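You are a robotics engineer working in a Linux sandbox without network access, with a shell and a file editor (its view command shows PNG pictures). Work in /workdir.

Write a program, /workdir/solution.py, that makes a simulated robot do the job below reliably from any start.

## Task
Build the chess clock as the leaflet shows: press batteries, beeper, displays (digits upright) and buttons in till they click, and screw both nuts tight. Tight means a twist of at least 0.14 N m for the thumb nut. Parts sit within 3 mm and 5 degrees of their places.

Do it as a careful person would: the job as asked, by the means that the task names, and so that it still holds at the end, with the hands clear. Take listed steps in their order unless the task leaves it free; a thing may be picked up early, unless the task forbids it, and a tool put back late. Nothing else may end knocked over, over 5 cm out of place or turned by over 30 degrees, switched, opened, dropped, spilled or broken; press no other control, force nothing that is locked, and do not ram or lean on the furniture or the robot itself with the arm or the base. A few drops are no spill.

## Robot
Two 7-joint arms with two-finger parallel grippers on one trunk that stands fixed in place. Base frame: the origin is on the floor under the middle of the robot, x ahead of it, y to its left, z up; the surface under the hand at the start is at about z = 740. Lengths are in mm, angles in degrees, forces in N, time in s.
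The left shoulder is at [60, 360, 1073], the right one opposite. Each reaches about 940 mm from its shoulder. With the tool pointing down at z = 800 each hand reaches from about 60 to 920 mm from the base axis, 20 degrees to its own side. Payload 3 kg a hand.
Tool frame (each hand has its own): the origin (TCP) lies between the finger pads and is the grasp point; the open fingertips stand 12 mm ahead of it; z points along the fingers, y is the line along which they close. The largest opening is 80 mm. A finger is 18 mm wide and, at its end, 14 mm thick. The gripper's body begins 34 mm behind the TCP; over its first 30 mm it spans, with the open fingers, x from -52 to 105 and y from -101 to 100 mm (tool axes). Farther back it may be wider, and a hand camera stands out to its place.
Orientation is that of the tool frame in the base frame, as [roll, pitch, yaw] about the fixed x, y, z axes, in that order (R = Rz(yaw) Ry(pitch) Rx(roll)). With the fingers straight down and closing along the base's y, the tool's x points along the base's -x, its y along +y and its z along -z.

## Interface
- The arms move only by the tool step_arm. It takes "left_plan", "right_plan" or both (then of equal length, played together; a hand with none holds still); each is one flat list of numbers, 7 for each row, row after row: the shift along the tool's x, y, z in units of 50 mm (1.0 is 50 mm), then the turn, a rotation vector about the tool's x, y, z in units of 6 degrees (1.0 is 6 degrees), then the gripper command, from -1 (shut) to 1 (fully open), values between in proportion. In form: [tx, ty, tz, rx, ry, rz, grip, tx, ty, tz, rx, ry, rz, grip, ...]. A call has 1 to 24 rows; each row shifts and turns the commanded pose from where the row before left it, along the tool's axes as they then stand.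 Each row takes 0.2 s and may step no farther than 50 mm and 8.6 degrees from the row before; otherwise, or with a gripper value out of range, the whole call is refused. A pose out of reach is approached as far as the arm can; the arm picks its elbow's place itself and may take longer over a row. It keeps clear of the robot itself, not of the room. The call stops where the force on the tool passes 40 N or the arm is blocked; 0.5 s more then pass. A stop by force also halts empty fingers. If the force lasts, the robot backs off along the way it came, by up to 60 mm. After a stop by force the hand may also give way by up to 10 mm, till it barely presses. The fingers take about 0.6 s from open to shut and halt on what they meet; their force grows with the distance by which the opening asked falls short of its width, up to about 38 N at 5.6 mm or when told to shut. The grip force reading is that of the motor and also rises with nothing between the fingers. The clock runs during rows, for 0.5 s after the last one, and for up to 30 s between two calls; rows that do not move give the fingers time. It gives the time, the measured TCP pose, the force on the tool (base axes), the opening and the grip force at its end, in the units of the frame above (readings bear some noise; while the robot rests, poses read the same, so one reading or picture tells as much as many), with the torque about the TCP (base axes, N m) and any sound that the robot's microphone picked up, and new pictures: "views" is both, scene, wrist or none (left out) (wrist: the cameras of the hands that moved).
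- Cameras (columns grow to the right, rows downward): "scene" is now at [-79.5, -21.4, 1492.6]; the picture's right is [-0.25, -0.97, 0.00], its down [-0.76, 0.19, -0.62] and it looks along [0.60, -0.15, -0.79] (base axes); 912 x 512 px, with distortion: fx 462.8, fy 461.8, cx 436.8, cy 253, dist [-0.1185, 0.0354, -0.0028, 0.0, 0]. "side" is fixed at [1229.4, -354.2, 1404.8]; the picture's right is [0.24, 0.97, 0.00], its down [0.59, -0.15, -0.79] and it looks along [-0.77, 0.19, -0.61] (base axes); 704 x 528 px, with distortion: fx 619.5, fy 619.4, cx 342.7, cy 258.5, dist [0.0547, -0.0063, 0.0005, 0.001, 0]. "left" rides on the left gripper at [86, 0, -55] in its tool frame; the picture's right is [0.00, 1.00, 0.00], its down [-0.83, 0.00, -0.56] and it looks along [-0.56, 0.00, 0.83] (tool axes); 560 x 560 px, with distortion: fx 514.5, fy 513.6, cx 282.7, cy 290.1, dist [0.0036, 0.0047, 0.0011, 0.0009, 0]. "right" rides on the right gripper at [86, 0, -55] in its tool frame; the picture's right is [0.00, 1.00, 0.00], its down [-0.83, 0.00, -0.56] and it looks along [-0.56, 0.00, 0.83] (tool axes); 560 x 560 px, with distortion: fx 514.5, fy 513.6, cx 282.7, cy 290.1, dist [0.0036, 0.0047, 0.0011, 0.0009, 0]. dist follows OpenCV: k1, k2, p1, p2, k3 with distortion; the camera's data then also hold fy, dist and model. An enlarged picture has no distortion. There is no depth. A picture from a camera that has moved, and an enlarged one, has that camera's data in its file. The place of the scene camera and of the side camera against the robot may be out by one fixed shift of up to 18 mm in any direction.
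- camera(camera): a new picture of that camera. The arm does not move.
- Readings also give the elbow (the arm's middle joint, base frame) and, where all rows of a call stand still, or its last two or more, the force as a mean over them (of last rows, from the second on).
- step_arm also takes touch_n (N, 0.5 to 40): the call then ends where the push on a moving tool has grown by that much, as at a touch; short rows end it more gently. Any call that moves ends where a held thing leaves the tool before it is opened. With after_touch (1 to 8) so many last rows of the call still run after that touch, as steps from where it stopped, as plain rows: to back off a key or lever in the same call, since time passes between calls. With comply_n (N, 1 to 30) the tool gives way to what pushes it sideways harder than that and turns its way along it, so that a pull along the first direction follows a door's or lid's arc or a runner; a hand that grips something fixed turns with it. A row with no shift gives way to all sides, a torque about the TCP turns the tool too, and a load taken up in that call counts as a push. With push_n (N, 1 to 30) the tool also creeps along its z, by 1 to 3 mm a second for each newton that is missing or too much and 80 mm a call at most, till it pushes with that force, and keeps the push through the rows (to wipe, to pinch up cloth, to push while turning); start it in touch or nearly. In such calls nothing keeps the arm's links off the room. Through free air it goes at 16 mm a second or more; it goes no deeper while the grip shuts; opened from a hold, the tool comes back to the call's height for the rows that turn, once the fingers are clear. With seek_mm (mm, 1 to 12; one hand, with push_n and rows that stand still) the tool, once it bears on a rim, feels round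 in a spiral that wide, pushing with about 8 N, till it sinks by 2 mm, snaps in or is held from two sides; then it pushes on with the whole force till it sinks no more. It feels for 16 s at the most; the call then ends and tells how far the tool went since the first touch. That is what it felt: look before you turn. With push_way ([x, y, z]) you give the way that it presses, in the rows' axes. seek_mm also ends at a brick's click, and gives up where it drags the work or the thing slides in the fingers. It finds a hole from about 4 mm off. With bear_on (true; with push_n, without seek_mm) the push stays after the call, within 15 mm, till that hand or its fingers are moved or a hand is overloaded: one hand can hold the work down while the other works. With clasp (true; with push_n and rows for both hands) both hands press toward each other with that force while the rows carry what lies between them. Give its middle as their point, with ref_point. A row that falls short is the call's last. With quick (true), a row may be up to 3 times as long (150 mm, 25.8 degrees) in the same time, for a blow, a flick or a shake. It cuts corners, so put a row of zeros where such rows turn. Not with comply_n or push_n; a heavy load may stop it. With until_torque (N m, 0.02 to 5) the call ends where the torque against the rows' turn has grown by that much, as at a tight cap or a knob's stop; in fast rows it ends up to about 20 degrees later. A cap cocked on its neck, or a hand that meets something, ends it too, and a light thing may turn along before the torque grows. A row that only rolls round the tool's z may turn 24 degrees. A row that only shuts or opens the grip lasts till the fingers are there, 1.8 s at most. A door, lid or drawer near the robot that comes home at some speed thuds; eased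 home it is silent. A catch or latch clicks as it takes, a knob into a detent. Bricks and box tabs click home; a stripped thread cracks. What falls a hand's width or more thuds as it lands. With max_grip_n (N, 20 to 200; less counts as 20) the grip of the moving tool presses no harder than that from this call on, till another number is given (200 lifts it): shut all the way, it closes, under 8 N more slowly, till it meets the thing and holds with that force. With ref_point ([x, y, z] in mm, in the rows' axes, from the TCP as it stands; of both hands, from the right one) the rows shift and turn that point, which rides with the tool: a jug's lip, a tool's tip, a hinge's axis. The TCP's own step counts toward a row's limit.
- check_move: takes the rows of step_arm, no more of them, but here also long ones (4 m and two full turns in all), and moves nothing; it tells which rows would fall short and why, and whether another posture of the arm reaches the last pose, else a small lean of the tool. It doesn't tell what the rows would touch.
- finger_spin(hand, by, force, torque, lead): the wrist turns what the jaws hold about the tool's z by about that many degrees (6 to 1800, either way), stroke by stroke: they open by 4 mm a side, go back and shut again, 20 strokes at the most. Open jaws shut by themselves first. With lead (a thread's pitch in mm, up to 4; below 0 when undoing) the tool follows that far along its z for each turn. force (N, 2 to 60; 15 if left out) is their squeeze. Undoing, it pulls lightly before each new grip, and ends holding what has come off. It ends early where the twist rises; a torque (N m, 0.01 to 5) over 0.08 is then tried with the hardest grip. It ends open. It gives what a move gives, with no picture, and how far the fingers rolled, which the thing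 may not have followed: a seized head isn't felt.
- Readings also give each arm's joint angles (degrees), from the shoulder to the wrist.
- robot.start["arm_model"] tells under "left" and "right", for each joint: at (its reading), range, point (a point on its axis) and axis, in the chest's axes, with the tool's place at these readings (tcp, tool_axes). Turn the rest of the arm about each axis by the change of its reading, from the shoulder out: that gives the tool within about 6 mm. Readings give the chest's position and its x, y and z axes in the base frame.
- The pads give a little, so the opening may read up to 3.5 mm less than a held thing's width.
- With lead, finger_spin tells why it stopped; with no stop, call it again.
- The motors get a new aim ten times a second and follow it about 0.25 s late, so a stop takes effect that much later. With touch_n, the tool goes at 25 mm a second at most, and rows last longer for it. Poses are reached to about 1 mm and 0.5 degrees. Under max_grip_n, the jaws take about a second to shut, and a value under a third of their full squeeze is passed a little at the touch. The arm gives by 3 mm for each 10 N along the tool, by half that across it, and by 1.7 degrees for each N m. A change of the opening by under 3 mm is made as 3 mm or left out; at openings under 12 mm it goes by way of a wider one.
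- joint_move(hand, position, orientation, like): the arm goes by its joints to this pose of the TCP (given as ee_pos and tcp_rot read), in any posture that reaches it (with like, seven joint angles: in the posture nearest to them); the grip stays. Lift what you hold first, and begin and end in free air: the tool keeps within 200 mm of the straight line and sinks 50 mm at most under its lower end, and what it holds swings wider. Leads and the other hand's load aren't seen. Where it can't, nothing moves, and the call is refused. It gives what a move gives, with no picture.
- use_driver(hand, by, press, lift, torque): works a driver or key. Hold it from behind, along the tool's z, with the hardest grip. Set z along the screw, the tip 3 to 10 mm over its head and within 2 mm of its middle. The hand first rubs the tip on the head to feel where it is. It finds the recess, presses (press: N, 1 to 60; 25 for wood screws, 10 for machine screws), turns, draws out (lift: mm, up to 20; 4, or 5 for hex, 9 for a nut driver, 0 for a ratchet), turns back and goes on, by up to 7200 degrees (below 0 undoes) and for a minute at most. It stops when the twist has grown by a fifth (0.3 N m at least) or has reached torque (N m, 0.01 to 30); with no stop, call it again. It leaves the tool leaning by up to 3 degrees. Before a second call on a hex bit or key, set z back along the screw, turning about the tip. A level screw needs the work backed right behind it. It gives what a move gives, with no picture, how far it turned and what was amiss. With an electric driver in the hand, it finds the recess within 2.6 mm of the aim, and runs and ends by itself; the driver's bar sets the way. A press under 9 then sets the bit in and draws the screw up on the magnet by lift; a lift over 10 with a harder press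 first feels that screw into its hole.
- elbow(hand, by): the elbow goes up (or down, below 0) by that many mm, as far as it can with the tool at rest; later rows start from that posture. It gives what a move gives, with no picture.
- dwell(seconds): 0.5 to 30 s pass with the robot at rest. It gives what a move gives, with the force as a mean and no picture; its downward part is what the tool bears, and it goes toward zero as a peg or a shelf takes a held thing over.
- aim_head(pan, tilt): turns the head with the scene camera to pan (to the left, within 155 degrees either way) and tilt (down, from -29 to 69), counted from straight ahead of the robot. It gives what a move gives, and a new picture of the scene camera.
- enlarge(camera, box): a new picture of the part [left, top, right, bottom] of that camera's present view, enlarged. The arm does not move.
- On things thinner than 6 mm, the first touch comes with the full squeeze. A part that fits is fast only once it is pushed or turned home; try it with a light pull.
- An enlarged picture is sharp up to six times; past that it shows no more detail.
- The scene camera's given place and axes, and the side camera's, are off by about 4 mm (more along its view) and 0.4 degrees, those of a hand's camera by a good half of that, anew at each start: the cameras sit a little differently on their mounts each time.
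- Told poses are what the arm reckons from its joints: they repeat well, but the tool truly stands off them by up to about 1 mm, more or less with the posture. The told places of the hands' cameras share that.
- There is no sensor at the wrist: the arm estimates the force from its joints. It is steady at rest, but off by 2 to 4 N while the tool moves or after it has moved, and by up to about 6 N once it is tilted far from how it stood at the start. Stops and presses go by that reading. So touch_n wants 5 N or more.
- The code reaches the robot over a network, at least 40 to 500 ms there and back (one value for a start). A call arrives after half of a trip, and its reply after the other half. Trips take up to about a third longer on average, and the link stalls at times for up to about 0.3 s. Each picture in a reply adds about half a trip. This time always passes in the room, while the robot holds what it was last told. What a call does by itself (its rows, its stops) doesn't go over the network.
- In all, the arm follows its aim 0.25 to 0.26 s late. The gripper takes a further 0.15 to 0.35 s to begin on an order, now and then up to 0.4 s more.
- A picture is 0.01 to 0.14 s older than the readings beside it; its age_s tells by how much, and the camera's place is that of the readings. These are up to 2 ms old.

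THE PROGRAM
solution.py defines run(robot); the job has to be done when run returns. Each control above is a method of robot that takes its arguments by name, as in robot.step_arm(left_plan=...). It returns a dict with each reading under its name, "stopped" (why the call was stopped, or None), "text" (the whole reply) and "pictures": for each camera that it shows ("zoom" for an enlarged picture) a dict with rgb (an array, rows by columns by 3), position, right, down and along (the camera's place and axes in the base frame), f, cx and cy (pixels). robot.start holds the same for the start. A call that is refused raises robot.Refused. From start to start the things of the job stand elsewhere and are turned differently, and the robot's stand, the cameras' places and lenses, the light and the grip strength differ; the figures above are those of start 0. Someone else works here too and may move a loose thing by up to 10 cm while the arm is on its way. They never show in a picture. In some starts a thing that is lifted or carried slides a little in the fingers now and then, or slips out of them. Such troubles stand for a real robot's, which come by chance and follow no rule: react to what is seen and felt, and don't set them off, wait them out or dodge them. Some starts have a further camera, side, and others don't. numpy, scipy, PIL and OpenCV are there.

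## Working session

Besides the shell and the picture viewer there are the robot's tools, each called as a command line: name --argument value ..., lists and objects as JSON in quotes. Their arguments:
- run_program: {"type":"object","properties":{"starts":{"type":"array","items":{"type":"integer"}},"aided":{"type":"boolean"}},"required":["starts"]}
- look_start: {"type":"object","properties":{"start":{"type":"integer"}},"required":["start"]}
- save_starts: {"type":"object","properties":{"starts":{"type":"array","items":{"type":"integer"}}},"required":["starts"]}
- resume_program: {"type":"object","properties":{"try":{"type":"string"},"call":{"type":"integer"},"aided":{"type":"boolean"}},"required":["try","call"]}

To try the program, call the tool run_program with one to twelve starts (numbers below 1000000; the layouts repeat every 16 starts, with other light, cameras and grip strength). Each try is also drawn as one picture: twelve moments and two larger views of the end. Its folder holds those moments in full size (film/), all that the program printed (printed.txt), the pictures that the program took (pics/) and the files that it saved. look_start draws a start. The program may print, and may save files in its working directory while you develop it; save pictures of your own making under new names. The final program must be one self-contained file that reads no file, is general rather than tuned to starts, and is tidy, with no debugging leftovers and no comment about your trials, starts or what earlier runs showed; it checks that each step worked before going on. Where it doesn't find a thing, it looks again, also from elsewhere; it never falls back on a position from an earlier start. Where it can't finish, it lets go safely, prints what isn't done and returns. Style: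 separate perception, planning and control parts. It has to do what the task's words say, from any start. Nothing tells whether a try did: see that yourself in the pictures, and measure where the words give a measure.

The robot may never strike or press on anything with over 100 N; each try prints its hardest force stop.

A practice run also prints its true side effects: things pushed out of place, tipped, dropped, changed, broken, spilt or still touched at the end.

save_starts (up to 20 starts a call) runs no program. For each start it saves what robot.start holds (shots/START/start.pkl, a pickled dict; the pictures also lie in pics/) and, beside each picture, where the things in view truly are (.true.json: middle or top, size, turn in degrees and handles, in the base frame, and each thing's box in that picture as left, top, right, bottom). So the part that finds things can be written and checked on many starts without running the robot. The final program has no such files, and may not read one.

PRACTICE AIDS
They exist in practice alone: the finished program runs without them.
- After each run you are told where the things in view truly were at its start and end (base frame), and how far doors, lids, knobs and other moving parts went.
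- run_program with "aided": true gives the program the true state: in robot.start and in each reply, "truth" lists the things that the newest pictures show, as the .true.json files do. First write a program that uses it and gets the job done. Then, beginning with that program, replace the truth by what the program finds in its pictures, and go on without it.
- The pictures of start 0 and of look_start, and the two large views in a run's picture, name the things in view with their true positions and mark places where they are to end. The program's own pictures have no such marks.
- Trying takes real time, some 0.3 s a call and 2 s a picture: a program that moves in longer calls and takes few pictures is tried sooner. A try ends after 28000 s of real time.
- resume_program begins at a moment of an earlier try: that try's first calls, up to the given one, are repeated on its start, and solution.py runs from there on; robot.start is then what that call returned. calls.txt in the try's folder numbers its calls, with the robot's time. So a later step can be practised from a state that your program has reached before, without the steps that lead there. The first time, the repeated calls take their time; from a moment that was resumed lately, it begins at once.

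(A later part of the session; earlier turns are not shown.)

View /workdir/tmp/a.png

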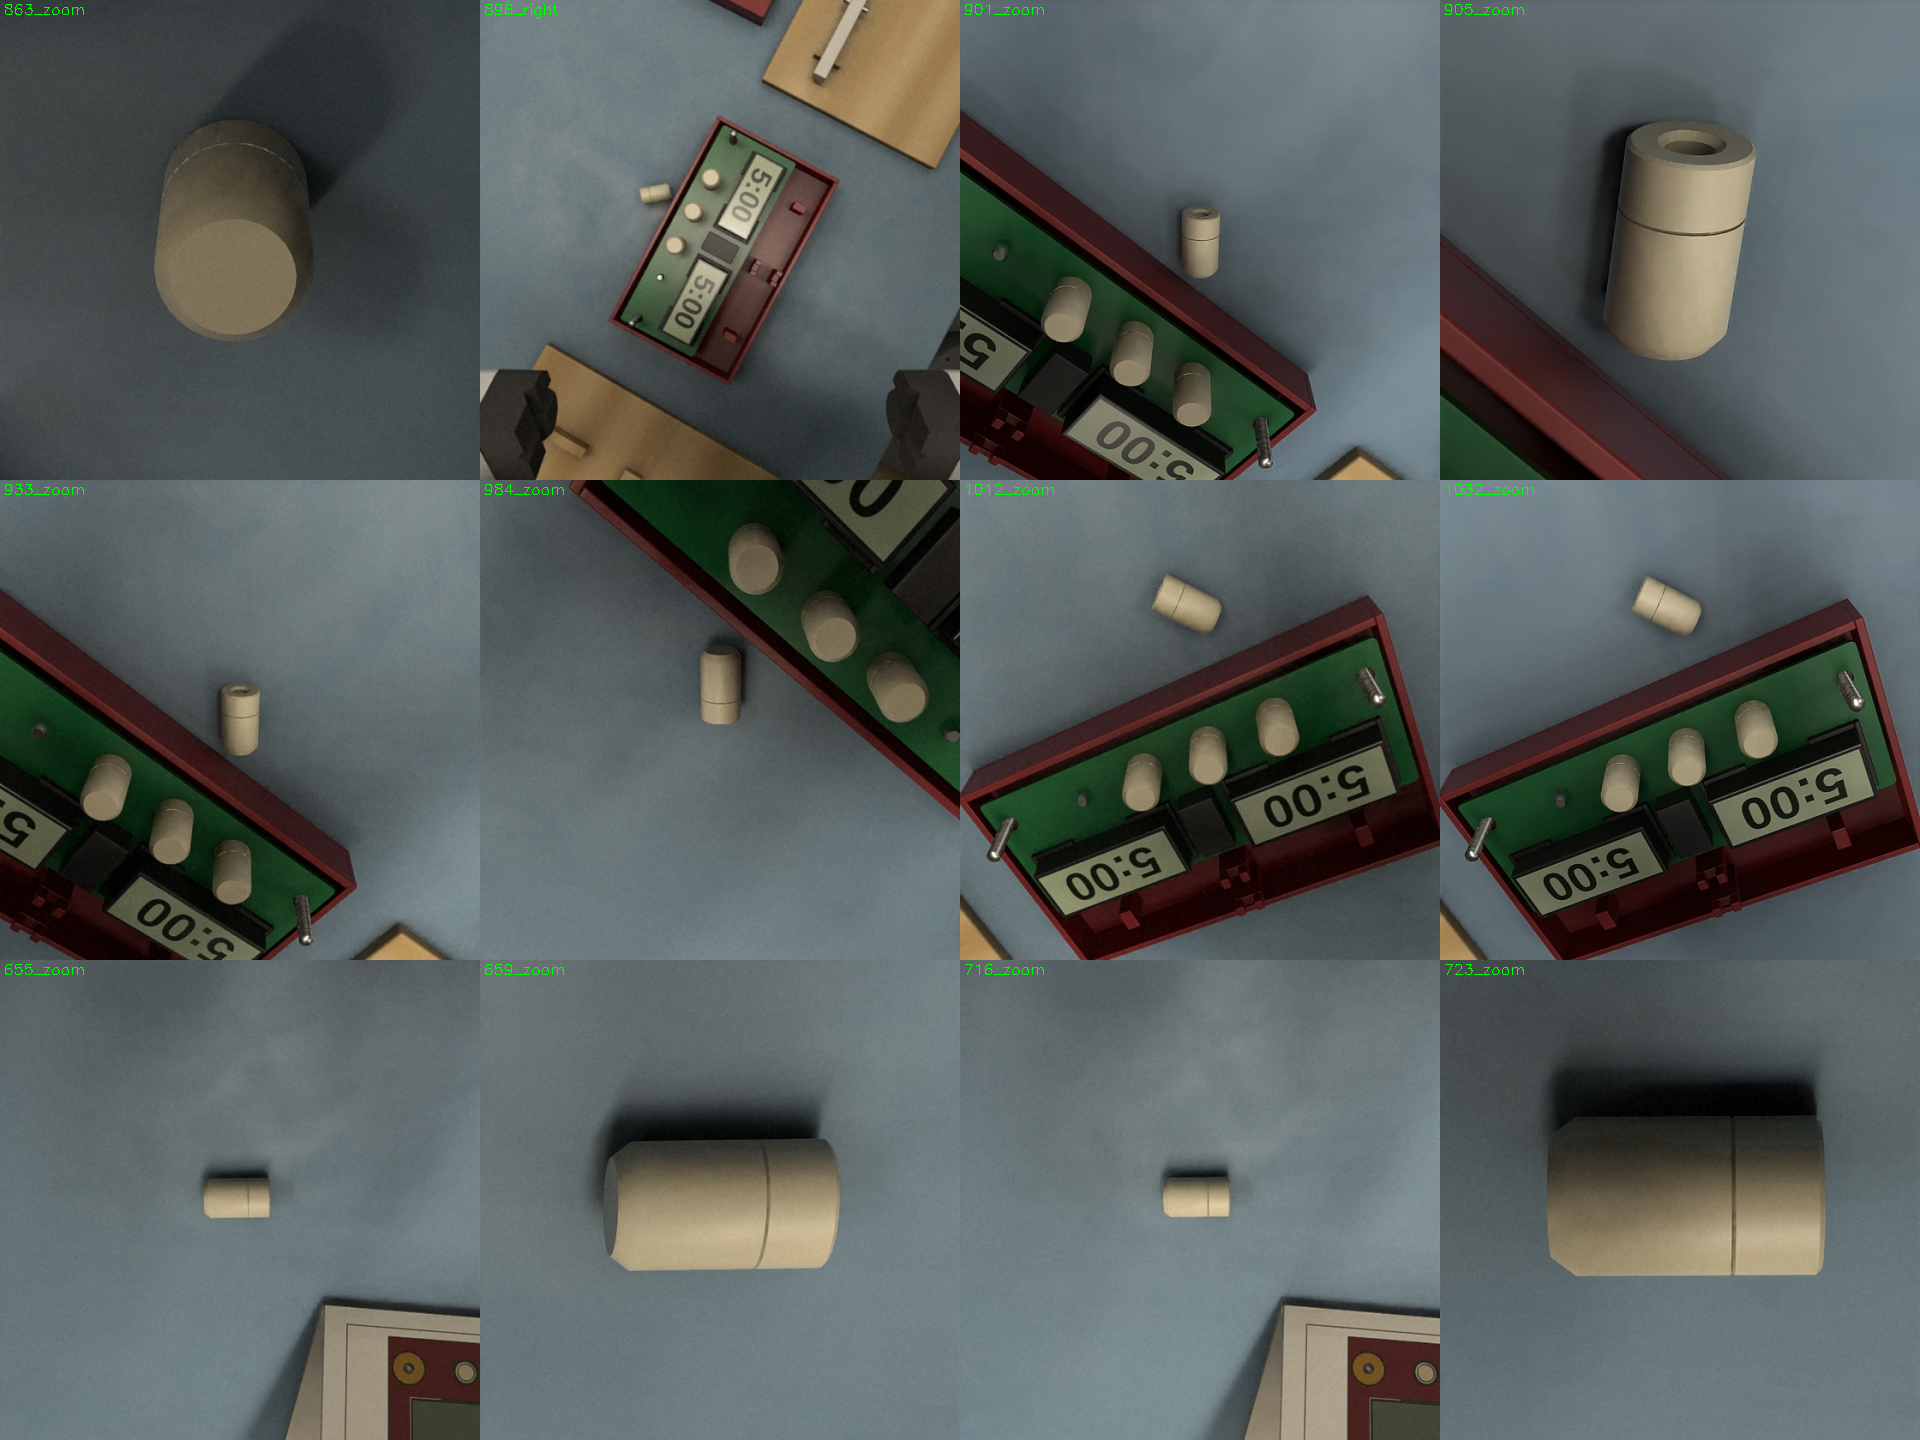

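```bash
cd /workdir && cat > solution.py <<'E'
def run(robot):
    print(robot.start.get("text"))
    for k in range(7):
        r = robot.step_arm(right_plan=[0, 0, 2.92 / 50, 0, 0, 0, -1] * (7 if k == 0 else 1), touch_n=6)
        print(k, r["text"])
        if r["stopped"]:
            break
    robot.camera(camera="right")
    robot.camera(camera="scene")
    try:
        robot.enlarge(camera="side", box=[300, 200, 550, 400])
        robot.camera(camera="side")
    except Exception as e:
        print(e)
E
```

```text
(no output)
```

resume_program --try "063_start2041" --call 720

```text
start 2041: the program ran to its end; ended at 1183 s after 11 calls; force stops 0; side effects: clock button is still touched; picture: runs/065_start2041/film.png
truly, at the start (base frame, mm): clock case middle [646.0, -56.0, 764.0], turned 89.0 degrees; circuit board middle [749.0, 128.0, 759.0], turned -23.0 degrees; rocker bar middle [642.0, -261.0, 760.0], turned -90.0 degrees; clock cover middle [750.0, -310.0, 754.0], turned -90.0 degrees; white plunger middle [569.0, -382.0, 766.0], turned -79.0 degrees; black plunger middle [615.0, -516.0, 758.0], turned 81.0 degrees; battery middle [496.0, 169.0, 747.0], turned 101.0 degrees; battery middle [755.0, -137.0, 747.0], turned 99.0 degrees; beeper middle [501.0, -44.0, 747.0], turned -109.0 degrees; clock display middle [519.0, 284.0, 747.0], turned -88.0 degrees; clock display middle [589.0, 141.0, 755.0], turned -18.0 degrees; push button middle [899.0, -318.0, 746.0], turned -73.0 degrees; push button middle [668.0, -510.0, 746.0], turned 61.0 degrees; push button middle [842.0, -156.0, 746.0], turned -16.0 degrees; push button middle [711.0, -184.0, 746.0], turned 79.0 degrees; thumb nut middle [516.0, -452.0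, 750.0], turned 103.0 degrees
truly, at the end (base frame, mm): clock case middle [646.0, -56.0, 764.0], turned 89.0 degrees; circuit board middle [659.0, -57.0, 770.0], turned 89.0 degrees; rocker bar middle [642.0, -261.0, 760.0], turned -90.0 degrees; clock cover middle [750.0, -310.0, 754.0], turned -90.0 degrees; white plunger middle [569.0, -382.0, 766.0], turned -79.0 degrees; black plunger middle [615.0, -516.0, 758.0], turned 81.0 degrees; clock display middle [648.0, -15.0, 773.0], turned 89.0 degrees; clock display middle [647.0, -99.0, 773.0], turned 89.0 degrees; push button middle [547.0, -111.0, 747.0], turned -36.0 degrees; push button middle [677.0, -70.0, 777.0], turned -140.0 degrees; push button middle [678.0, -44.0, 777.0], turned -50.0 degrees; push button middle [677.0, -96.0, 777.0], turned -3.0 degrees; thumb nut middle [516.0, -452.0, 750.0], turned 103.0 degrees; thumb nut middle [676.0, -434.0, 755.0], turned 139.0 degrees; parts board middle [605.0, -321.0, 751.0], turned -90.0 degrees; parts board middle [635.0, 185.0, 748.0], turned -93.0 degrees
]
chest axes: [[1.0, 0.0, 0.0], [0.0, 1.0, 0.0], [0.0, 0.0, 1.0]]
head pan, tilt: [-6.0, 46.9]
4 time_s: 1180.9
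left_ee_pos: [430.0, 498.6, 1000.2]
left_tcp_rot: [-179.9, 0.1, -179.9]
left_contact_force: [0.6, 0.2, 2.3]
left_wrist_torque: [-0.07, 0.15, 0.06]
left_grip_width: 79.9
left_grasp_force: 0.1
left_joint angles: [-25.4, -21.1, 4.8, 152.2, 2.5, 48.9, -22.5]
left_elbow: [28.8, 338.0, 1397.0]
right_ee_pos: [547.2, -110.1, 756.3]
right_tcp_rot: [179.5, 0.6, 59.9]
right_contact_force: [0.4, -0.3, -1.2]
right_wrist_torque: [-0.03, 0.0, 0.09]
right_grip_width: 12.2
right_grasp_force: 39.0
right_joint angles: [-15.5, 44.0, 39.3, 121.0, -53.2, 34.3, -177.1]
right_elbow: [330.0, -381.1, 1255.9]
right joints allow a turn about the tool's z of: [360.0, -40.0]
chest position: [0.2, 0.1, 1073.0]
chest axes: [[1.0, 0.0, 0.0], [0.0, 1.0, 0.0], [0.0, 0.0, 1.0]]
head pan, tilt: [-6.0, 46.9]
5 time_s: 1181.6
left_ee_pos: [430.0, 498.6, 1000.2]
left_tcp_rot: [-179.9, 0.1, -179.9]
left_contact_force: [0.5, 0.2, 2.1]
left_wrist_torque: [-0.06, 0.14, 0.07]
left_grip_width: 79.9
left_grasp_force: 0.0
left_joint angles: [-25.4, -21.1, 4.8, 152.2, 2.5, 48.9, -22.5]
left_elbow: [28.8, 338.0, 1397.0]
right_ee_pos: [547.2, -109.9, 753.6]
right_tcp_rot: [179.6, 0.6, 59.9]
right_contact_force: [0.0, -1.1, -0.6]
right_wrist_torque: [0.05, -0.02, 0.1]
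right_grip_width: 12.2
right_grasp_force: 38.9
right_joint angles: [-15.3, 44.4, 39.0, 120.9, -53.5, 34.2, -177.0]
right_elbow: [331.0, -380.2, 1253.9]
right joints allow a turn about the tool's z of: [360.0, -40.0]
chest position: [0.2, 0.1, 1073.0]
chest axes: [[1.0, 0.0, 0.0], [0.0, 1.0, 0.0], [0.0, 0.0, 1.0]]
head pan, tilt: [-6.0, 46.9]
6 time_s: 1182.4
left_ee_pos: [429.9, 498.6, 1000.2]
left_tcp_rot: [-179.9, 0.1, -179.9]
left_contact_force: [0.5, 0.2, 2.3]
left_wrist_torque: [-0.07, 0.12, 0.06]
left_grip_width: 79.9
left_grasp_force: 0.0
left_joint angles: [-25.4, -21.1, 4.8, 152.2, 2.5, 48.9, -22.5]
left_elbow: [28.8, 338.0, 1397.0]
right_ee_pos: [547.5, -110.2, 752.5]
right_tcp_rot: [179.7, 0.5, 60.0]
right_contact_force: [-0.9, -2.5, 4.1]
right_wrist_torque: [0.06, -0.07, 0.14]
right_grip_width: 12.2
right_grasp_force: 38.8
right_joint angles: [-15.3, 44.6, 38.9, 120.8, -53.5, 34.1, -177.1]
right_elbow: [331.9, -380.9, 1252.9]
right joints allow a turn about the tool's z of: [360.0, -40.0]
chest position: [0.1, 0.1, 1073.0]
chest axes: [[1.0, 0.0, 0.0001], [0.0, 1.0, 0.0], [-0.0001, 0.0, 1.0]]
head pan, tilt: [-6.0, 46.9]
```

```bash
cd /workdir && cp tmp/final_v14.py solution.py
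```

```text
(no output)
```

```bash
cd /workdir && cat > solution.py <<'E'
def run(robot):
    def show(r):
        print(r["stopped"], r["time_s"], r["right_ee_pos"], r["right_tcp_rot"], r["right_contact_force"], r["right_grip_width"])
    show(robot.start)
    for step, rows, touch in ((2.92, 13, 6), (3.0, 13, 6), (3.05, 13, 6), (2.85, 14, 6), (2.0, 20, 6), (1.6, 24, 6)):
        z = robot.start["right_ee_pos"][2]
        r = robot.step_arm(right_plan=[0, 0, step / 50, 0, 0, 0, -1] * rows, touch_n=touch)
        print(step, rows); show(r)
        r = robot.step_arm(right_plan=[0, 0, -(z - r["right_ee_pos"][2]) / 150, 0, 0, 0, -1] * 3)
        show(r)
E
```

```text
(no output)
```

resume_program --try "063_start2041" --call 720

```text
start 2041: the program ran to its end; ended at 1206 s after 12 calls; force stops 0; side effects: clock button is still touched; picture: runs/066_start2041/film.png
truly, at the start (base frame, mm): clock case middle [646.0, -56.0, 764.0], turned 89.0 degrees; circuit board middle [749.0, 128.0, 759.0], turned -23.0 degrees; rocker bar middle [642.0, -261.0, 760.0], turned -90.0 degrees; clock cover middle [750.0, -310.0, 754.0], turned -90.0 degrees; white plunger middle [569.0, -382.0, 766.0], turned -79.0 degrees; black plunger middle [615.0, -516.0, 758.0], turned 81.0 degrees; battery middle [496.0, 169.0, 747.0], turned 101.0 degrees; battery middle [755.0, -137.0, 747.0], turned 99.0 degrees; beeper middle [501.0, -44.0, 747.0], turned -109.0 degrees; clock display middle [519.0, 284.0, 747.0], turned -88.0 degrees; clock display middle [589.0, 141.0, 755.0], turned -18.0 degrees; push button middle [899.0, -318.0, 746.0], turned -73.0 degrees; push button middle [668.0, -510.0, 746.0], turned 61.0 degrees; push button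 middle [842.0, -156.0, 746.0], turned -16.0 degrees; push button middle [711.0, -184.0, 746.0], turned 79.0 degrees; thumb nut middle [516.0, -452.0, 750.0], turned 103.0 degrees
truly, at the end (base frame, mm): clock case middle [646.0, -56.0, 764.0], turned 89.0 degrees; circuit board middle [659.0, -57.0, 770.0], turned 89.0 degrees; rocker bar middle [642.0, -261.0, 760.0], turned -90.0 degrees; clock cover middle [750.0, -310.0, 754.0], turned -90.0 degrees; white plunger middle [569.0, -382.0, 766.0], turned -79.0 degrees; black plunger middle [615.0, -516.0, 758.0], turned 81.0 degrees; clock display middle [648.0, -15.0, 773.0], turned 89.0 degrees; clock display middle [647.0, -99.0, 773.0], turned 89.0 degrees; push button middle [546.0, -110.0, 780.0], turned -36.0 degrees; push button middle [677.0, -70.0, 777.0], turned -140.0 degrees; push button middle [678.0, -44.0, 777.0], turned -50.0 degrees; push button middle [677.0, -96.0, 777.0], turned -3.0 degrees; thumb nut middle [516.0, -452.0, 750.0], turned 103.0 degrees; thumb nut middle [676.0, -434.0, 755.0], turned 139.0 degrees; parts board middle [605.0, -321.0, 751.0], turned -90.0 degrees; parts board middle [635.0, 185.0, 748.0], turned -93.0 degrees
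None 1175.9 [546.8, -109.4, 788.4] [179.5, 0.6, 59.9] [-0.1, 0.6, -1.5] 12.2
2.92 13
stopped in row 13 (right hand): the force on the tool changed by as much as was asked; the commanded pose now lies on the row's line, as far along as the tool got 1179.3 [547.5, -110.2, 752.5] [179.6, 0.6, 59.9] [0.1, -1.2, -0.7] 12.2
None 1180.5 [547.0, -109.9, 788.1] [179.6, 0.7, 59.9] [0.5, -1.6, -2.1] 12.2
3.0 13
stopped in row 13 (right hand): the force on the tool changed by as much as was asked; the commanded pose now lies on the row's line, as far along as the tool got 1183.9 [547.4, -110.1, 752.5] [179.6, 0.6, 59.9] [1.3, -1.9, -1.5] 12.2
None 1185.0 [546.4, -110.7, 788.8] [179.6, 0.6, 59.9] [0.1, -1.2, -3.5] 12.2
3.05 13
stopped in row 13 (right hand): the force on the tool changed by as much as was asked; the commanded pose now lies on the row's line, as far along as the tool got 1188.4 [547.0, -110.1, 752.6] [179.6, 0.6, 59.9] [-0.3, 0.8, -2.0] 12.2
None 1189.5 [546.6, -110.0, 788.1] [179.6, 0.6, 59.9] [0.2, 0.1, -2.1] 12.2
2.85 14
stopped in row 14 (right hand): the force on the tool changed by as much as was asked; the commanded pose now lies on the row's line, as far along as the tool got 1193.0 [547.2, -109.9, 752.6] [179.6, 0.6, 59.9] [0.3, -0.5, -2.6] 12.2
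None 1194.1 [546.0, -110.2, 788.0] [179.6, 0.6, 59.9] [-1.3, 0.3, -4.2] 12.2
2.0 20
stopped in row 20 (right hand): the force on the tool changed by as much as was asked; the commanded pose now lies on the row's line, as far along as the tool got 1198.6 [547.1, -110.0, 752.5] [179.6, 0.6, 60.0] [0.8, 0.0, -0.4] 12.2
None 1199.8 [546.9, -110.2, 788.6] [179.6, 0.7, 59.9] [0.9, 0.9, -1.5] 12.2
1.6 24
None 1205.1 [547.3, -110.2, 752.5] [179.6, 0.5, 59.9] [0.8, 0.3, -1.0] 12.2
None 1206.3 [546.9, -110.1, 785.4] [179.6, 0.6, 59.9] [0.4, -0.3, -3.8] 12.2
```

```bash
cd /workdir && cp tmp/final_v14.py solution.py; cat runs/066_start2041/printed.txt
```

```text
None 1175.9 [546.8, -109.4, 788.4] [179.5, 0.6, 59.9] [-0.1, 0.6, -1.5] 12.2
2.92 13
stopped in row 13 (right hand): the force on the tool changed by as much as was asked; the commanded pose now lies on the row's line, as far along as the tool got 1179.3 [547.5, -110.2, 752.5] [179.6, 0.6, 59.9] [0.1, -1.2, -0.7] 12.2
None 1180.5 [547.0, -109.9, 788.1] [179.6, 0.7, 59.9] [0.5, -1.6, -2.1] 12.2
3.0 13
stopped in row 13 (right hand): the force on the tool changed by as much as was asked; the commanded pose now lies on the row's line, as far along as the tool got 1183.9 [547.4, -110.1, 752.5] [179.6, 0.6, 59.9] [1.3, -1.9, -1.5] 12.2
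None 1185.0 [546.4, -110.7, 788.8] [179.6, 0.6, 59.9] [0.1, -1.2, -3.5] 12.2
3.05 13
stopped in row 13 (right hand): the force on the tool changed by as much as was asked; the commanded pose now lies on the row's line, as far along as the tool got 1188.4 [547.0, -110.1, 752.6] [179.6, 0.6, 59.9] [-0.3, 0.8, -2.0] 12.2
None 1189.5 [546.6, -110.0, 788.1] [179.6, 0.6, 59.9] [0.2, 0.1, -2.1] 12.2
2.85 14
stopped in row 14 (right hand): the force on the tool changed by as much as was asked; the commanded pose now lies on the row's line, as far along as the tool got 1193.0 [547.2, -109.9, 752.6] [179.6, 0.6, 59.9] [0.3, -0.5, -2.6] 12.2
None 1194.1 [546.0, -110.2, 788.0] [179.6, 0.6, 59.9] [-1.3, 0.3, -4.2] 12.2
2.0 20
stopped in row 20 (right hand): the force on the tool changed by as much as was asked; the commanded pose now lies on the row's line, as far along as the tool got 1198.6 [547.1, -110.0, 752.5] [179.6, 0.6, 60.0] [0.8, 0.0, -0.4] 12.2
None 1199.8 [546.9, -110.2, 788.6] [179.6, 0.7, 59.9] [0.9, 0.9, -1.5] 12.2
1.6 24
None 1205.1 [547.3, -110.2, 752.5] [179.6, 0.5, 59.9] [0.8, 0.3, -1.0] 12.2
None 1206.3 [546.9, -110.1, 785.4] [179.6, 0.6, 59.9] [0.4, -0.3, -3.8] 12.2
```

```bash
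cd /workdir && cat src/62_inspector*; cat src/26_kinds* src/27_slots*
```

```text
class Inspector:
    """Takes the cameras to where they are needed and keeps the world up to date."""

    HEAD_AIM = {"pan": -6, "tilt": 47}
    WORK_AREA = np.array(list(itertools.product((330, 1000), (-740, 620), [TABLE_Z])))
    STANCES = [(0, 25, 300), (0, 0, 200), (-75, 0, 220), (75, 0, 220), (-40, 20, 220), (40, 20, 220), (0, 38, 200)]

    def __init__(self, crew):
        self.crew, self.link, self.world = crew, crew.link, crew.world
        self.head_correction = Pose()
        self.looks = collections.Counter()  # for each kind, how many places have been searched

    def head_views(self):
        """A wide picture of the scene camera, and a close one of the table made of enlarged parts."""
        self.crew.park(*self.crew.arms)
        wide = View(self.link.call("aim_head", **self.HEAD_AIM)["pictures"]["scene"], self.head_correction)
        pixels = wide.project(self.WORK_AREA).clip(0, wide.size)
        low, high, size = pixels.min(0), pixels.max(0), np.round(wide.size * 0.28)
        starts = [np.linspace(a, b - step, int((b - a) / (step - 12)) + 1) for a, b, step in zip(low, high, size)]
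        corners = np.round(list(itertools.product(*starts)))
        boxes = np.c_[corners, corners + size].astype(int).tolist()
        tiles = [self.link.call("enlarge", camera="scene", box=box)["pictures"]["zoom"] for box in boxes]
        return wide, View(stitched(tiles), self.head_correction, wide.palette)

    def survey(self):
        """Finds everything anew; returns the scene camera's views."""
        views = self.head_views()
        self.world.survey(*views)
        self.search(self.world.clock.kind)
        return views

    def search(self, kind):
        """Goes on over the table with the hand cameras till a thing of that kind is known."""
        points = [np.array([x, y, TABLE_Z]) for y in (0, 220, 440, -220, -440) for x in (480, 740)]
        if self.world.clock.pose:
            points.insert(0, self.world.clock.centre)
        last = self.looks[kind] + len(points)
        while not self.world.of_kind(kind):
            if self.looks[kind] == last:
                raise Setback(f"no {kind.name} is to be seen")
            vantage = self.crew.planner().vantage(points[self.looks[kind] % len(points)])
            self.looks[kind] += 1
            if vantage:
                vantage.arm.opening = 80
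                self.crew.travel(vantage.arm, vantage.pose, leeway=np.inf)
                self.world.discover(vantage.arm.photograph())

    def begin(self):
        """Finds everything, and with it the errors of the scene camera and of one hand's camera."""
        world = self.world
        wide, close = self.survey()
        seen = world.clock.pose
        self.calibrate_hand(self.crew.planner().nearest_arm(seen.p))
        shift = world.clock.pose.p - seen.p
        close.camera = close.camera.shifted(shift)
        targets = [(CASE.shape, world.clock.pose, [0.2, 0.2, 0.2, 0.05, 0.05, 0.05])]
        targets += [(thing.kind.shape, thing.pose.shifted(shift), [10, 10, 0.3, 0.1, 0.1, 3])
                    for thing in world.of_kind(COVER, *TRAYS)]
        correction, _ = calibrate([close], targets, 12)
        if np.linalg.norm(correction.p) > 35:
            raise Setback("the cameras do not agree on where the case is")
        self.head_correction = correction
        for view in (wide, close):
            view.camera = view.told @ correction
        world.survey(wide, close)

    def calibrate_hand(self, arm):
        """Finds the hand camera's error from pictures of the case from many sides."""
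        clock, views = self.world.clock, []
        for yaw, lean, distance in self.STANCES:
            outward = clock.centre - arm.kinematics.shoulder
            pose = viewing_pose(arm, clock.centre, heading(outward) + yaw, lean, distance)
            poses = (pose.shifted(-back * level(heading(outward))) for back in (0, 30, 60))
            pose = next((pose for pose in poses if self.crew.planner().stance(arm, pose, 80) < 12), None)
            if pose:
                self.crew.travel(arm, pose, leeway=np.inf)
                views.append(arm.photograph())
                if len(views) == 1:
                    self.resight(views[0], clock, 40)
        if len(views) < 3:
            raise Setback(f"the {arm.name} hand cannot get a good look at the case")
        target = clock.kind.shape, grounded(CASE, clock.pose), [10, 10, 0.05, 0.03, 0.03, 10]
        correction, (pose,) = calibrate(views, [target], 3)
        if min(edge_support([view], clock.kind.shape, pose) for view in views) < 0.3:
            raise Setback("the pictures of the case do not agree")
        arm.correction, arm.calibrated, clock.pose, clock.doubt = correction, True, pose, 0.5

    def resight(self, view, thing, reach):
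        sighting = self.world.sight(view, thing, reach)
        if sighting is None:
            raise Setback(f"the {thing.kind.name} is not where it was")
        thing.pose = sighting.pose

    def pictures(self, arm, poses, points, margin):
        views = []
        for pose in poses:
            arm.move(pose, leeway=np.inf)
            views.append(arm.photograph(points, margin))
        return views

    def confirm(self, views, kind, pose, failure, least=0.2):
        if edge_support(views, kind.shape, pose) < least:
            raise Setback(f"the {kind.name} {failure}")
        return pose

    def look_over(self, arm, thing):
        """Finds a thing and its neighbours anew from some way off, and measures it from two sides."""
        world = self.world
        view = arm.photograph(thing.outline, 70)
        self.resight(view, thing, 12 + 0.05 * thing.kind.span)
        for other in world.others(thing, *world.of_kind(LEAFLET)):
            if other.distance(thing.centre)[0] < 70 and view.shows(other.pose(other.kind.shape.points)).mean() > 0.25:
                sighting = world.sight(view, other, 0)
                if sighting:
                    other.pose, other.doubt = sighting.pose, 0.5
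        world.discover(view)
        views = self.pictures(arm, self.crew.planner().both_sides(arm, arm.aim), thing.outline, 10)
        thing.pose = self.confirm(views, thing.kind, world.measured(views, thing), "is not where it was")
        thing.doubt = 0.5

    def look_closely(self, arm, thing):
        """Measures a thing once more, from just above it."""
        views = [arm.photograph(thing.outline, 8)]
        pose = refine(views, thing.kind.shape, thing.pose, [1, 1, 0.25, 0.2, 0.2, 1])
        thing.pose = self.confirm(views, thing.kind, pose, "is not where it was")

    def check_load(self, arm):
        """Measures how a thing sits in the fingers; tells whether it has slid."""
        load = arm.load
        view = arm.photograph((arm.pose @ load.pose)(load.kind.shape.corners), 8)
        view.camera, view.screens = arm.mount, arm.screens(Pose())[:1]
        pose, slid = held_pose(view, load.kind, load.gripped)
        self.confirm([view], load.kind, pose, "does not sit in the fingers as it did", 0.2 if load.kind.large else 0.4)
        load.pose = load.kind.rolled(pose, Z_AXIS)
        if slid:
            load.gripped = load.pose
        return slid

    def look_across(self, taker, giver):
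        """The pose of the giver's load as the taker's camera sees it, which also reads a display's face."""
        load, believed = giver.load, giver.pose @ giver.load.pose
        sides = [taker.aim.shifted(taker.aim.R[:, 1] * shift) for shift in (35, -35, 0)]
        views = [view.screened(giver.screens(giver.pose)[:1])
                 for view in self.pictures(taker, sides, believed(load.kind.shape.corners), 10)]
        pose = refine(views, load.kind.shape, believed, [1.5, 1.5, 1.5, 0.7, 0.7, 0.7])
        if load.kind is DISPLAY and right_way_round(views, DISPLAY, pose).R[:, 0] @ pose.R[:, 0] < 0:
            load.gripped, load.pose, pose = (turned @ DISPLAY.twin for turned in (load.gripped, load.pose, pose))
        return self.confirm(views, load.kind, pose, f"does not show in the {giver.name} hand")

    def find_clock(self, arm, earlier=()):
        """Measures the clock in a new picture and the earlier ones; returns them all."""
        clock = self.world.clock
        views = [*earlier, arm.photograph(clock.outline, 15)]
        clock.pose = self.confirm(views, clock.kind, self.world.tracked(views), "is not where it was")
        return views

    def check_seat(self, slot):
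        """Looks whether a part that was let go of sits in its place; if it seems not to, from other sides too."""
        clock = self.world.clock
        for skew in (0, 40, 80):
            arm = self.crew.bring_over(clock.pose(slot.top + 85 * Z_AXIS), 80, 0, skew)
            views = self.pictures(arm, self.crew.planner().both_sides(arm, arm.aim), clock.outline, 15)
            clock.pose = self.confirm(views, clock.kind, self.world.tracked(views), "is not where it was")
            if self.world.sits(views, slot):
                return True
        return False


TABLE_Z = 740.0
TRAY_HEIGHT = 8.0


class Kind:
    """A sort of thing: its shape, how many there are, and how it comes to rest."""

    def __init__(self, name, shape, count=1, rests=None, round_=False, sway=0.2, twin=None, face=None,
                 yaws=range(0, 360, 12), apart=150):
        self.name, self.shape, self.count = name, shape, count
        self.round = round_                 # the same at every turn about its z
        self.sway = sway                    # how far it may be tilted on a tray's ridges
        self.twin = twin                    # the turn after which it looks nearly the same
        self.colours = [colour for colour in (face, shape.colour) if colour]
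        self.yaws = yaws                    # the turns at which it is looked for
        self.apart = apart                  # how far apart the turns lie between which only its edges decide
        self.rests = rests or [Pose()]      # on a level surface at z = 0; the first is the usual
        low, high = shape.bounds
        self.middle, self.span = (low + high) / 2, float(np.linalg.norm(high - low))
        self.large = self.span > 150

    def rolled(self, pose, down=-Z_AXIS):
        """The same pose; a round thing has its x down in it where it lies, and along x where it stands."""
        if not self.round:
            return pose
        towards = down if abs(pose.R[:, 2] @ down) < 0.7 else X_AXIS
        return Pose(pose.p, pose.R @ turn([0, 0, heading(towards @ pose.R)]))


def on_side(height, tip=90.0):
    """A round thing that lies with its origin at that height."""
    return Pose([0, 0, height], turn([0, tip, 0]))


def upside_down(height):
    return on_side(height, 180)


CASE = Kind("case", case_shape())
COVER = Kind("cover", cover_shape(), sway=1.0)
BOARD = Kind("board", board_shape(), sway=8.0)
ROCKER = Kind("rocker bar", rocker_shape(), rests=[Pose([0, 0, 12]), Pose([0, 0, 5])], sway=0.5, apart=360)
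ON_EDGE = [Pose([0, 0, 12], turn([roll, 0, 0])) for roll in (-90, 90)]
DISPLAY = Kind("display", display_shape(), 2, [Pose(), upside_down(14), *ON_EDGE], sway=8.0,
               twin=flat_pose([0, 0, 0], 180), face="glass")
BATTERY = Kind("battery", battery_shape(), 2, [on_side(7.25)], True, 6.0, apart=360)
NUT = Kind("nut", nut_shape(), 2, [Pose(), on_side(9.85), upside_down(14)], True, twin=upside_down(18))
BUTTON = Kind("button", button_shape(), 4, [on_side(6.5), Pose(), upside_down(22)], True, 1.0, upside_down(22))
PLUNGER_RESTS = [Pose(), on_side(3.8, 74), on_side(11), upside_down(37)]
WHITE_PLUNGER = Kind("white plunger", plunger_shape("white"), 1, PLUNGER_RESTS, True, apart=20)
BLACK_PLUNGER = Kind("black plunger", plunger_shape("black"), 1, PLUNGER_RESTS, True, apart=20)
BEEPER = Kind("beeper", beeper_shape(), 1, [Pose(), on_side(8), upside_down(15)], True, twin=upside_down(15))
FACING_THE_WORKER = range(-132, -47, 6)
SQUARE_TRAY = Kind("square tray", square_tray_shape(), yaws=FACING_THE_WORKER)
LONG_TRAY = Kind("long tray", long_tray_shape(), yaws=FACING_THE_WORKER)
LEAFLET = Kind("leaflet", leaflet_shape(), rests=[Pose([0, 0, 3], turn([60, 0, 0]))], yaws=FACING_THE_WORKER)

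TRAYS = [SQUARE_TRAY, LONG_TRAY]
PARTS = [COVER, BOARD, ROCKER, DISPLAY, BATTERY, NUT, WHITE_PLUNGER, BUTTON, BLACK_PLUNGER, BEEPER]


class Slot:
    """A part's place in the case's frame."""

    def __init__(self, name, kind, place, entry, catch, base, rot=None):
        self.name, self.kind, self.pose = name, kind, Pose(place, rot)
        self.entry = entry                  # how far above its place it first meets a guide
        self.catch = catch                  # lower than this, it has passed all the guides' rims
        self.base = base                    # the kind of part that bears those guides
        self.top = np.r_[place[:2], self.pose(kind.shape.corners)[:, 2].max()]

    @property
    def variants(self):
        """The poses in this place that come to the same."""
        upright = self.kind.round and self.pose.tilt < 1
        step = 15 if upright else 180 if self.kind in (BATTERY, ROCKER) else 360
        return [Pose(self.pose.p, turn([0, 0, yaw]) @ self.pose.R) for yaw in range(0, 360, step)]


SIDES = (("left", -1), ("right", 1))
SLOTS = [
    *(Slot(f"{name} battery", BATTERY, [side * 40, -14, 14.7], 13, 7.5, CASE, turn([0, 90, 0]))
      for name, side in SIDES),
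    Slot("beeper", BEEPER, [0, -14, 6], 4, 2.3, CASE),
    Slot("board", BOARD, [0, -14, 23], 26, 1.6, CASE),
    *(Slot(f"{name} display", DISPLAY, [side * 42, -2, 25], 3.5, 2.9, BOARD) for name, side in SIDES),
    *(Slot(f"button {number}", BUTTON, [x, -32, 25], 7, 4, BOARD) for number, x in enumerate((-39, -13, 13, 39), 1)),
    Slot("rocker bar", ROCKER, [0, 34, 29.8], 10, 2, CASE),
    Slot("cover", COVER, [0, 0, 26], 23, 2.3, CASE),
    *(Slot(f"{name} nut", NUT, [side * 73, -32, 41], 8, 6, CASE) for name, side in SIDES),
    Slot("white plunger", WHITE_PLUNGER, [-50, 34, 35], 19, 4, COVER),
    Slot("black plunger", BLACK_PLUNGER, [50, 34, 35], 19, 4, COVER),
]
CLICKING = (BEEPER, BATTERY, DISPLAY, BUTTON)
```

```bash
cd /workdir && ls dev tmp/*.py | tr '\n' ' '; cat dev/mk.sh; cat dev/debug.py | head -120; cat tmp/first.py
```

```text
tmp/an1.py tmp/an2.py tmp/an3.py tmp/bp.py tmp/c1.py tmp/c63.py tmp/drops.py tmp/drops3.py tmp/e1.py tmp/e10.py tmp/e11.py tmp/e12.py tmp/e2.py tmp/e3.py tmp/e4.py tmp/es.py tmp/final_v10.py tmp/final_v11.py tmp/final_v13.py tmp/final_v14.py tmp/final_v7.py tmp/first.py tmp/flip.py tmp/fp.py tmp/fp2.py tmp/fp3.py tmp/fp4.py tmp/fp5.py tmp/gf.py tmp/hd.py tmp/j58.py tmp/jm.py tmp/last.py tmp/lk.py tmp/lo.py tmp/m1.py tmp/m2.py tmp/ms.py tmp/ms2.py tmp/nut.py tmp/nuttwin.py tmp/nz.py tmp/p1.py tmp/p2.py tmp/p3.py tmp/p4.py tmp/p5.py tmp/pa.py tmp/pl.py tmp/r.py tmp/state.py tmp/stress.py tmp/t.py tmp/t1.py tmp/t10.py tmp/t11.py tmp/t12.py tmp/t13.py tmp/t14.py tmp/t15.py tmp/t16.py tmp/t2.py tmp/t20.py tmp/t21.py tmp/t22.py tmp/t23.py tmp/t3.py tmp/t30.py tmp/t4.py tmp/t5.py tmp/t6.py tmp/t7.py tmp/t8.py tmp/t9.py tmp/t_pl.py tmp/truth.py tmp/tw.py tmp/u1.py tmp/u2.py tmp/u3.py tmp/u4.py tmp/u5.py tmp/u6.py tmp/wo.py  dev: base.py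 collect.py core.py cover.py data.py debug.py dims.py drops.py drops2.py dumps.py ed.py exp1.py exp2.py exp3.py exp4.py exp5.py exp6.py exp7.py feel.py judge.py lg.py m.py maps.py measure.py mk.sh models0.py mont.py n.sh nuts.py pics.py rect.py replay.py res.sh show.py stage.py sum.sh surveys.py tail.sh tr.py unused.py #!/bin/bash
# usage: mk.sh extra.py  -> solution.py = src + extra
cd /workdir; cat src/*.py "$@" > solution.py

# ---- dev layer
import pickle, base64, os, time, traceback
DBG={'n':0,'calls':0}
Pose.__repr__=lambda self:f'at {np.round(self.p, 1)}, turned {self.yaw:.1f}, tilted {self.tilt:.1f}'
def note(*a): print(f"[{DBG['calls']}]",*a,flush=True)
def overlay(views,shape,pose,tag):
    ims=[]
    for view in views:
        im=np.clip(view.rgb[...,::-1]*(170/max(np.percentile(view.rgb,97),60)),0,255).astype('u1').copy()
        for u in Edges(view,shape,pose).pixels: cv2.circle(im,(int(u[0]*16),int(u[1]*16)),14,(255,255,0),-1,cv2.LINE_AA,4)
        ims.append(im)
    DBG['n']+=1; cv2.imwrite(f"o{DBG['calls']:04d}_{tag.replace(' ','_')}.jpg",np.hstack(ims))
def dump(tag,**k):
    for key,v in k.items():
        if key=='views': k[key]=[dict(rgb=w.rgb,focal=w.focal,centre=w.centre,camera=(w.camera.p,w.camera.R),told=(w.told.p,w.told.R),cast=w.palette.cast,screens=[(shape_name(s),P.p,P.R) for s,P in w.screens]) for w in v]
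        elif isinstance(v,Pose): k[key]=(v.p,v.R)
    pickle.dump(k,open(f"d{DBG['calls']:04d}_{tag.replace(' ','_')}.pkl",'wb'))
def shape_name(s):
    for k in [CASE,*PARTS,*TRAYS]:
        if k.shape is s: return k.name
    return round(2*s.boxes[0,:,1].mean().__abs__()-14) if len(s.boxes)==6 else 'clock'
RAW={}
def wrap_method(cls,name):
    def deco(f):
        old=RAW[name]=getattr(cls,name); setattr(cls,name,lambda self,*a,**k:f(old,self,*a,**k))
    return deco
def r1(v): return np.round(np.asarray(v,float),1).tolist()
def logcall(name,k,r):
    if DBG.get('replay'): return
    if isinstance(r,dict): r={**r,'pictures':{c:{**p,'rgb':cv2.imencode('.png',p['rgb'])[1] if DBG.get('full') else None} for c,p in (r.get('pictures') or {}).items()}}
    with open('log.pkl','ab') as f: pickle.dump((DBG['calls'],name,k,r),f)
@wrap_method(Link,'__init__')
def _(old,self,robot):
    old(self,robot); logcall('start',{},robot.start)
    if 'STATE' in globals():
        pic=dict(rgb=np.random.randint(90,110,(560,560,3)).astype('u1'),f=514.,cx=280.,cy=280.,position=[0,0,0],right=[1,0,0],down=[0,1,0],along=[0,0,1])
        self.readings['pictures']={'left':pic,'right':pic}
@wrap_method(Link,'call')
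def _(old,self,name,**k):
    try: r=old(self,name,**k)
    except Setback as e: DBG['calls']+=1; logcall(name,k,str(e)); raise
    DBG['calls']+=1; logcall(name,k,r)
    if r.get('heard') or (r['stopped'] and "row's line" not in r['stopped']): note('   !',name,r.get('heard',''),(r['stopped'] or '')[:110])
    if name=='finger_spin': note(r[k['hand']+'_ee_pos'],'   ',[l[:150] for l in r['text'].split('\n') if not l.startswith(('left','right','chest','head p','time_s','heard'))])
    return r
@wrap_method(Inspector,'calibrate_hand')
def _(old,self,arm):
    old(self,arm); note('calib',arm.name,r1(arm.correction.offset_from(Pose())),self.world.clock.pose)
@wrap_method(World,'measured')
def _(old,self,views,thing):
    P=old(self,views,thing); overlay(views,thing.kind.shape,P,'m_'+thing.kind.name); dump('m',views=views,kind=thing.kind.name,pose=P,before=thing.pose)
    note(' measured',thing.kind.name,r1(P(thing.kind.middle)),'tilt%.1f'%P.tilt,'d',r1(P(thing.kind.middle)-thing.centre),'sup',[round(edge_support([v],thing.kind.shape,P),2) for v in views]); return P
@wrap_method(World,'tracked')
def _(old,self,views):
    P=old(self,views); k=self.clock.kind; overlay(views,k.shape,P,'t'); note(' clock',r1(P.offset_from(self.clock.pose)[[0,1,2,5]]),'sup',[round(edge_support([v],k.shape,P),2) for v in views]); return P
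_held=held_pose
def held_pose(view,kind,believed):
    shape=kind.shape; P,slid=_held(view,kind,believed); n=shape_name(shape); overlay([view],shape,P,'h_'+n); dump('h',views=[view],kind=n,pose=P,before=believed)
    note(' held',n,r1(P.offset_from(believed)),'sup%.2f'%edge_support([view],shape,P),'SLID' if slid else ''); return P,slid
@wrap_method(Inspector,'confirm')
def _(old,self,views,kind,pose,failure,least=0.2):
    DBG['last']=(views,kind,pose); DBG['sup']=edge_support(views,kind.shape,pose)
    if DBG['sup']<least: overlay(views,kind.shape,pose,'FAIL'); dump('fail',views=views,kind=kind.name,pose=pose)
    return old(self,views,kind,pose,failure,least)
@wrap_method(Inspector,'look_closely')
def _(old,self,arm,thing):
    b=thing.pose; old(self,arm,thing); note(' close',r1(thing.pose.offset_from(b)),'sup%.2f'%DBG['sup']); overlay(DBG['last'][0],thing.kind.shape,thing.pose,'c')
@wrap_method(Inspector,'look_across')
def _(old,self,taker,giver):
    P=old(self,taker,giver); note(' across',r1(P.offset_from(giver.pose@giver.load.pose)),'sup%.2f'%DBG['sup']); overlay(DBG['last'][0],giver.load.kind.shape,P,'x'); return P
_best_refined=best_refined
def best_refined(views,shape,guesses,spread):
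    P=_best_refined(views,shape,guesses,spread); DBG['br']=(views,P); return P
@wrap_method(World,'sits')
def _(old,self,views,slot):
    ok=old(self,views,slot); V,P=DBG['br']; note(' seat',slot.name,r1(P.offset_from(self.clock.pose@self.seated[slot])),'sup%.2f'%edge_support(V,slot.kind.shape,P),'' if ok else 'BAD')
    if not ok: overlay(V,slot.kind.shape,P,'BADSEAT')
    return ok
@wrap_method(World,'survey')
def _(old,self,wide,close):
    old(self,wide,close); miss=[(k.name,self.unseen(k)) for k in [LEAFLET,*TRAYS,*PARTS] if self.unseen(k)]; note(' survey unseen',miss)
    im=np.clip(close.rgb[...,::-1]*(190/max(np.percentile(close.rgb,97),60)),0,255).astype('u1').copy()
    for t in self.things:
        for u in Edges(close,t.kind.shape,t.pose).pixels: cv2.circle(im,(int(u[0]*16),int(u[1]*16)),14,(255,255,0),-1,cv2.LINE_AA,4)
    cv2.imwrite(f"o{DBG['calls']:04d}_survey.jpg",im); dump('survey',views=[wide,close],seated=[(s.name,P.p,P.R) for s,P in self.seated.items()])
@wrap_method(World,'discover')
def _(old,self,view):
    n=len(self.things); old(self,view)
    for t in self.things[n:]: note(' discovered',t.kind.name,r1(t.centre),round(t.pose.tilt))
@wrap_method(Inspector,'resight')
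def _(old,self,view,thing,reach):
    try: old(self,view,thing,reach)
    except Setback: overlay([view],thing.kind.shape,thing.pose,'LOST'); dump('lost',views=[view],kind=thing.kind.name,pose=thing.pose); raise
@wrap_method(Inspector,'search')
def _(old,self,kind):
    if not self.world.of_kind(kind): note(' SEARCH',kind.name)
    old(self,kind)
@wrap_method(Handler,'set_down')
def _(old,self,arm,poses):
    DBG['ref']=None; t=arm.load.thing; old(self,arm,poses); note(' DOWN',t.kind.name,arm.name,t.pose)
@wrap_method(Handler,'hand_over')
def _(old,self,arm):
    note(' handover'); return old(self,arm)
@wrap_method(Handler,'grip')
def _(old,self,arm,thing,grasp,tool):
    old(self,arm,thing,grasp,tool); note(' grip',arm.name,thing.kind.name,arm.width,'at',r1(arm.load.pose.p),'err',r1((tool.inverse()@arm.pose).offset_from(Pose())))
@wrap_method(Arm,'swing')
def _(old,self,pose,joints):
    note(' swing',r1(self.joints),r1(joints)); old(self,pose,joints)
def save_state(job,tag):
    W=job.world; pk=lambda P:(P.p,P.R)
    S=dict(calls=DBG['calls'],outline=W.outline,things=[('clock' if t is W.clock else t.kind.name,pk(t.pose),t.doubt) for t in W.things],seated=[(s.name,pk(P)) for s,P in W.seated.items()],head=pk(job.inspector.head_correction),
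      arms=[dict(cor=pk(a.correction),cast=a.palette.cast,opening=a.opening,aim=pk(a.aim),drift=a.drift,lens=(a.lens.focal,a.lens.centre),kin=a.kinematics.__dict__|dict(efforts={},tool=pk(a.kinematics.tool)),load=a.load and (a.load.kind.name,pk(a.load.pose),a.load.width)) for a in job.crew.arms])
    pickle.dump(S,open(f"s{DBG['calls']:04d}_{tag.replace(' ','_')}.pkl",'wb'))
def load_state(job,S):
    W=job.world; K={k.name:k for k in [CASE,LEAFLET,*TRAYS,*PARTS]}; DBG['calls']=S['calls']; W.outline=S['outline']; job.inspector.head_correction=Pose(*S['head'])
    for n,P in S['seated']: W.seat(next(s for s in SLOTS if s.name==n),Pose(*P))
    for n,P,d in S['things']:
        t=W.clock if n=='clock' else Thing(K[n],None); t.pose,t.doubt=Pose(*P),d; W.things.append(t)
FIRST=0
```

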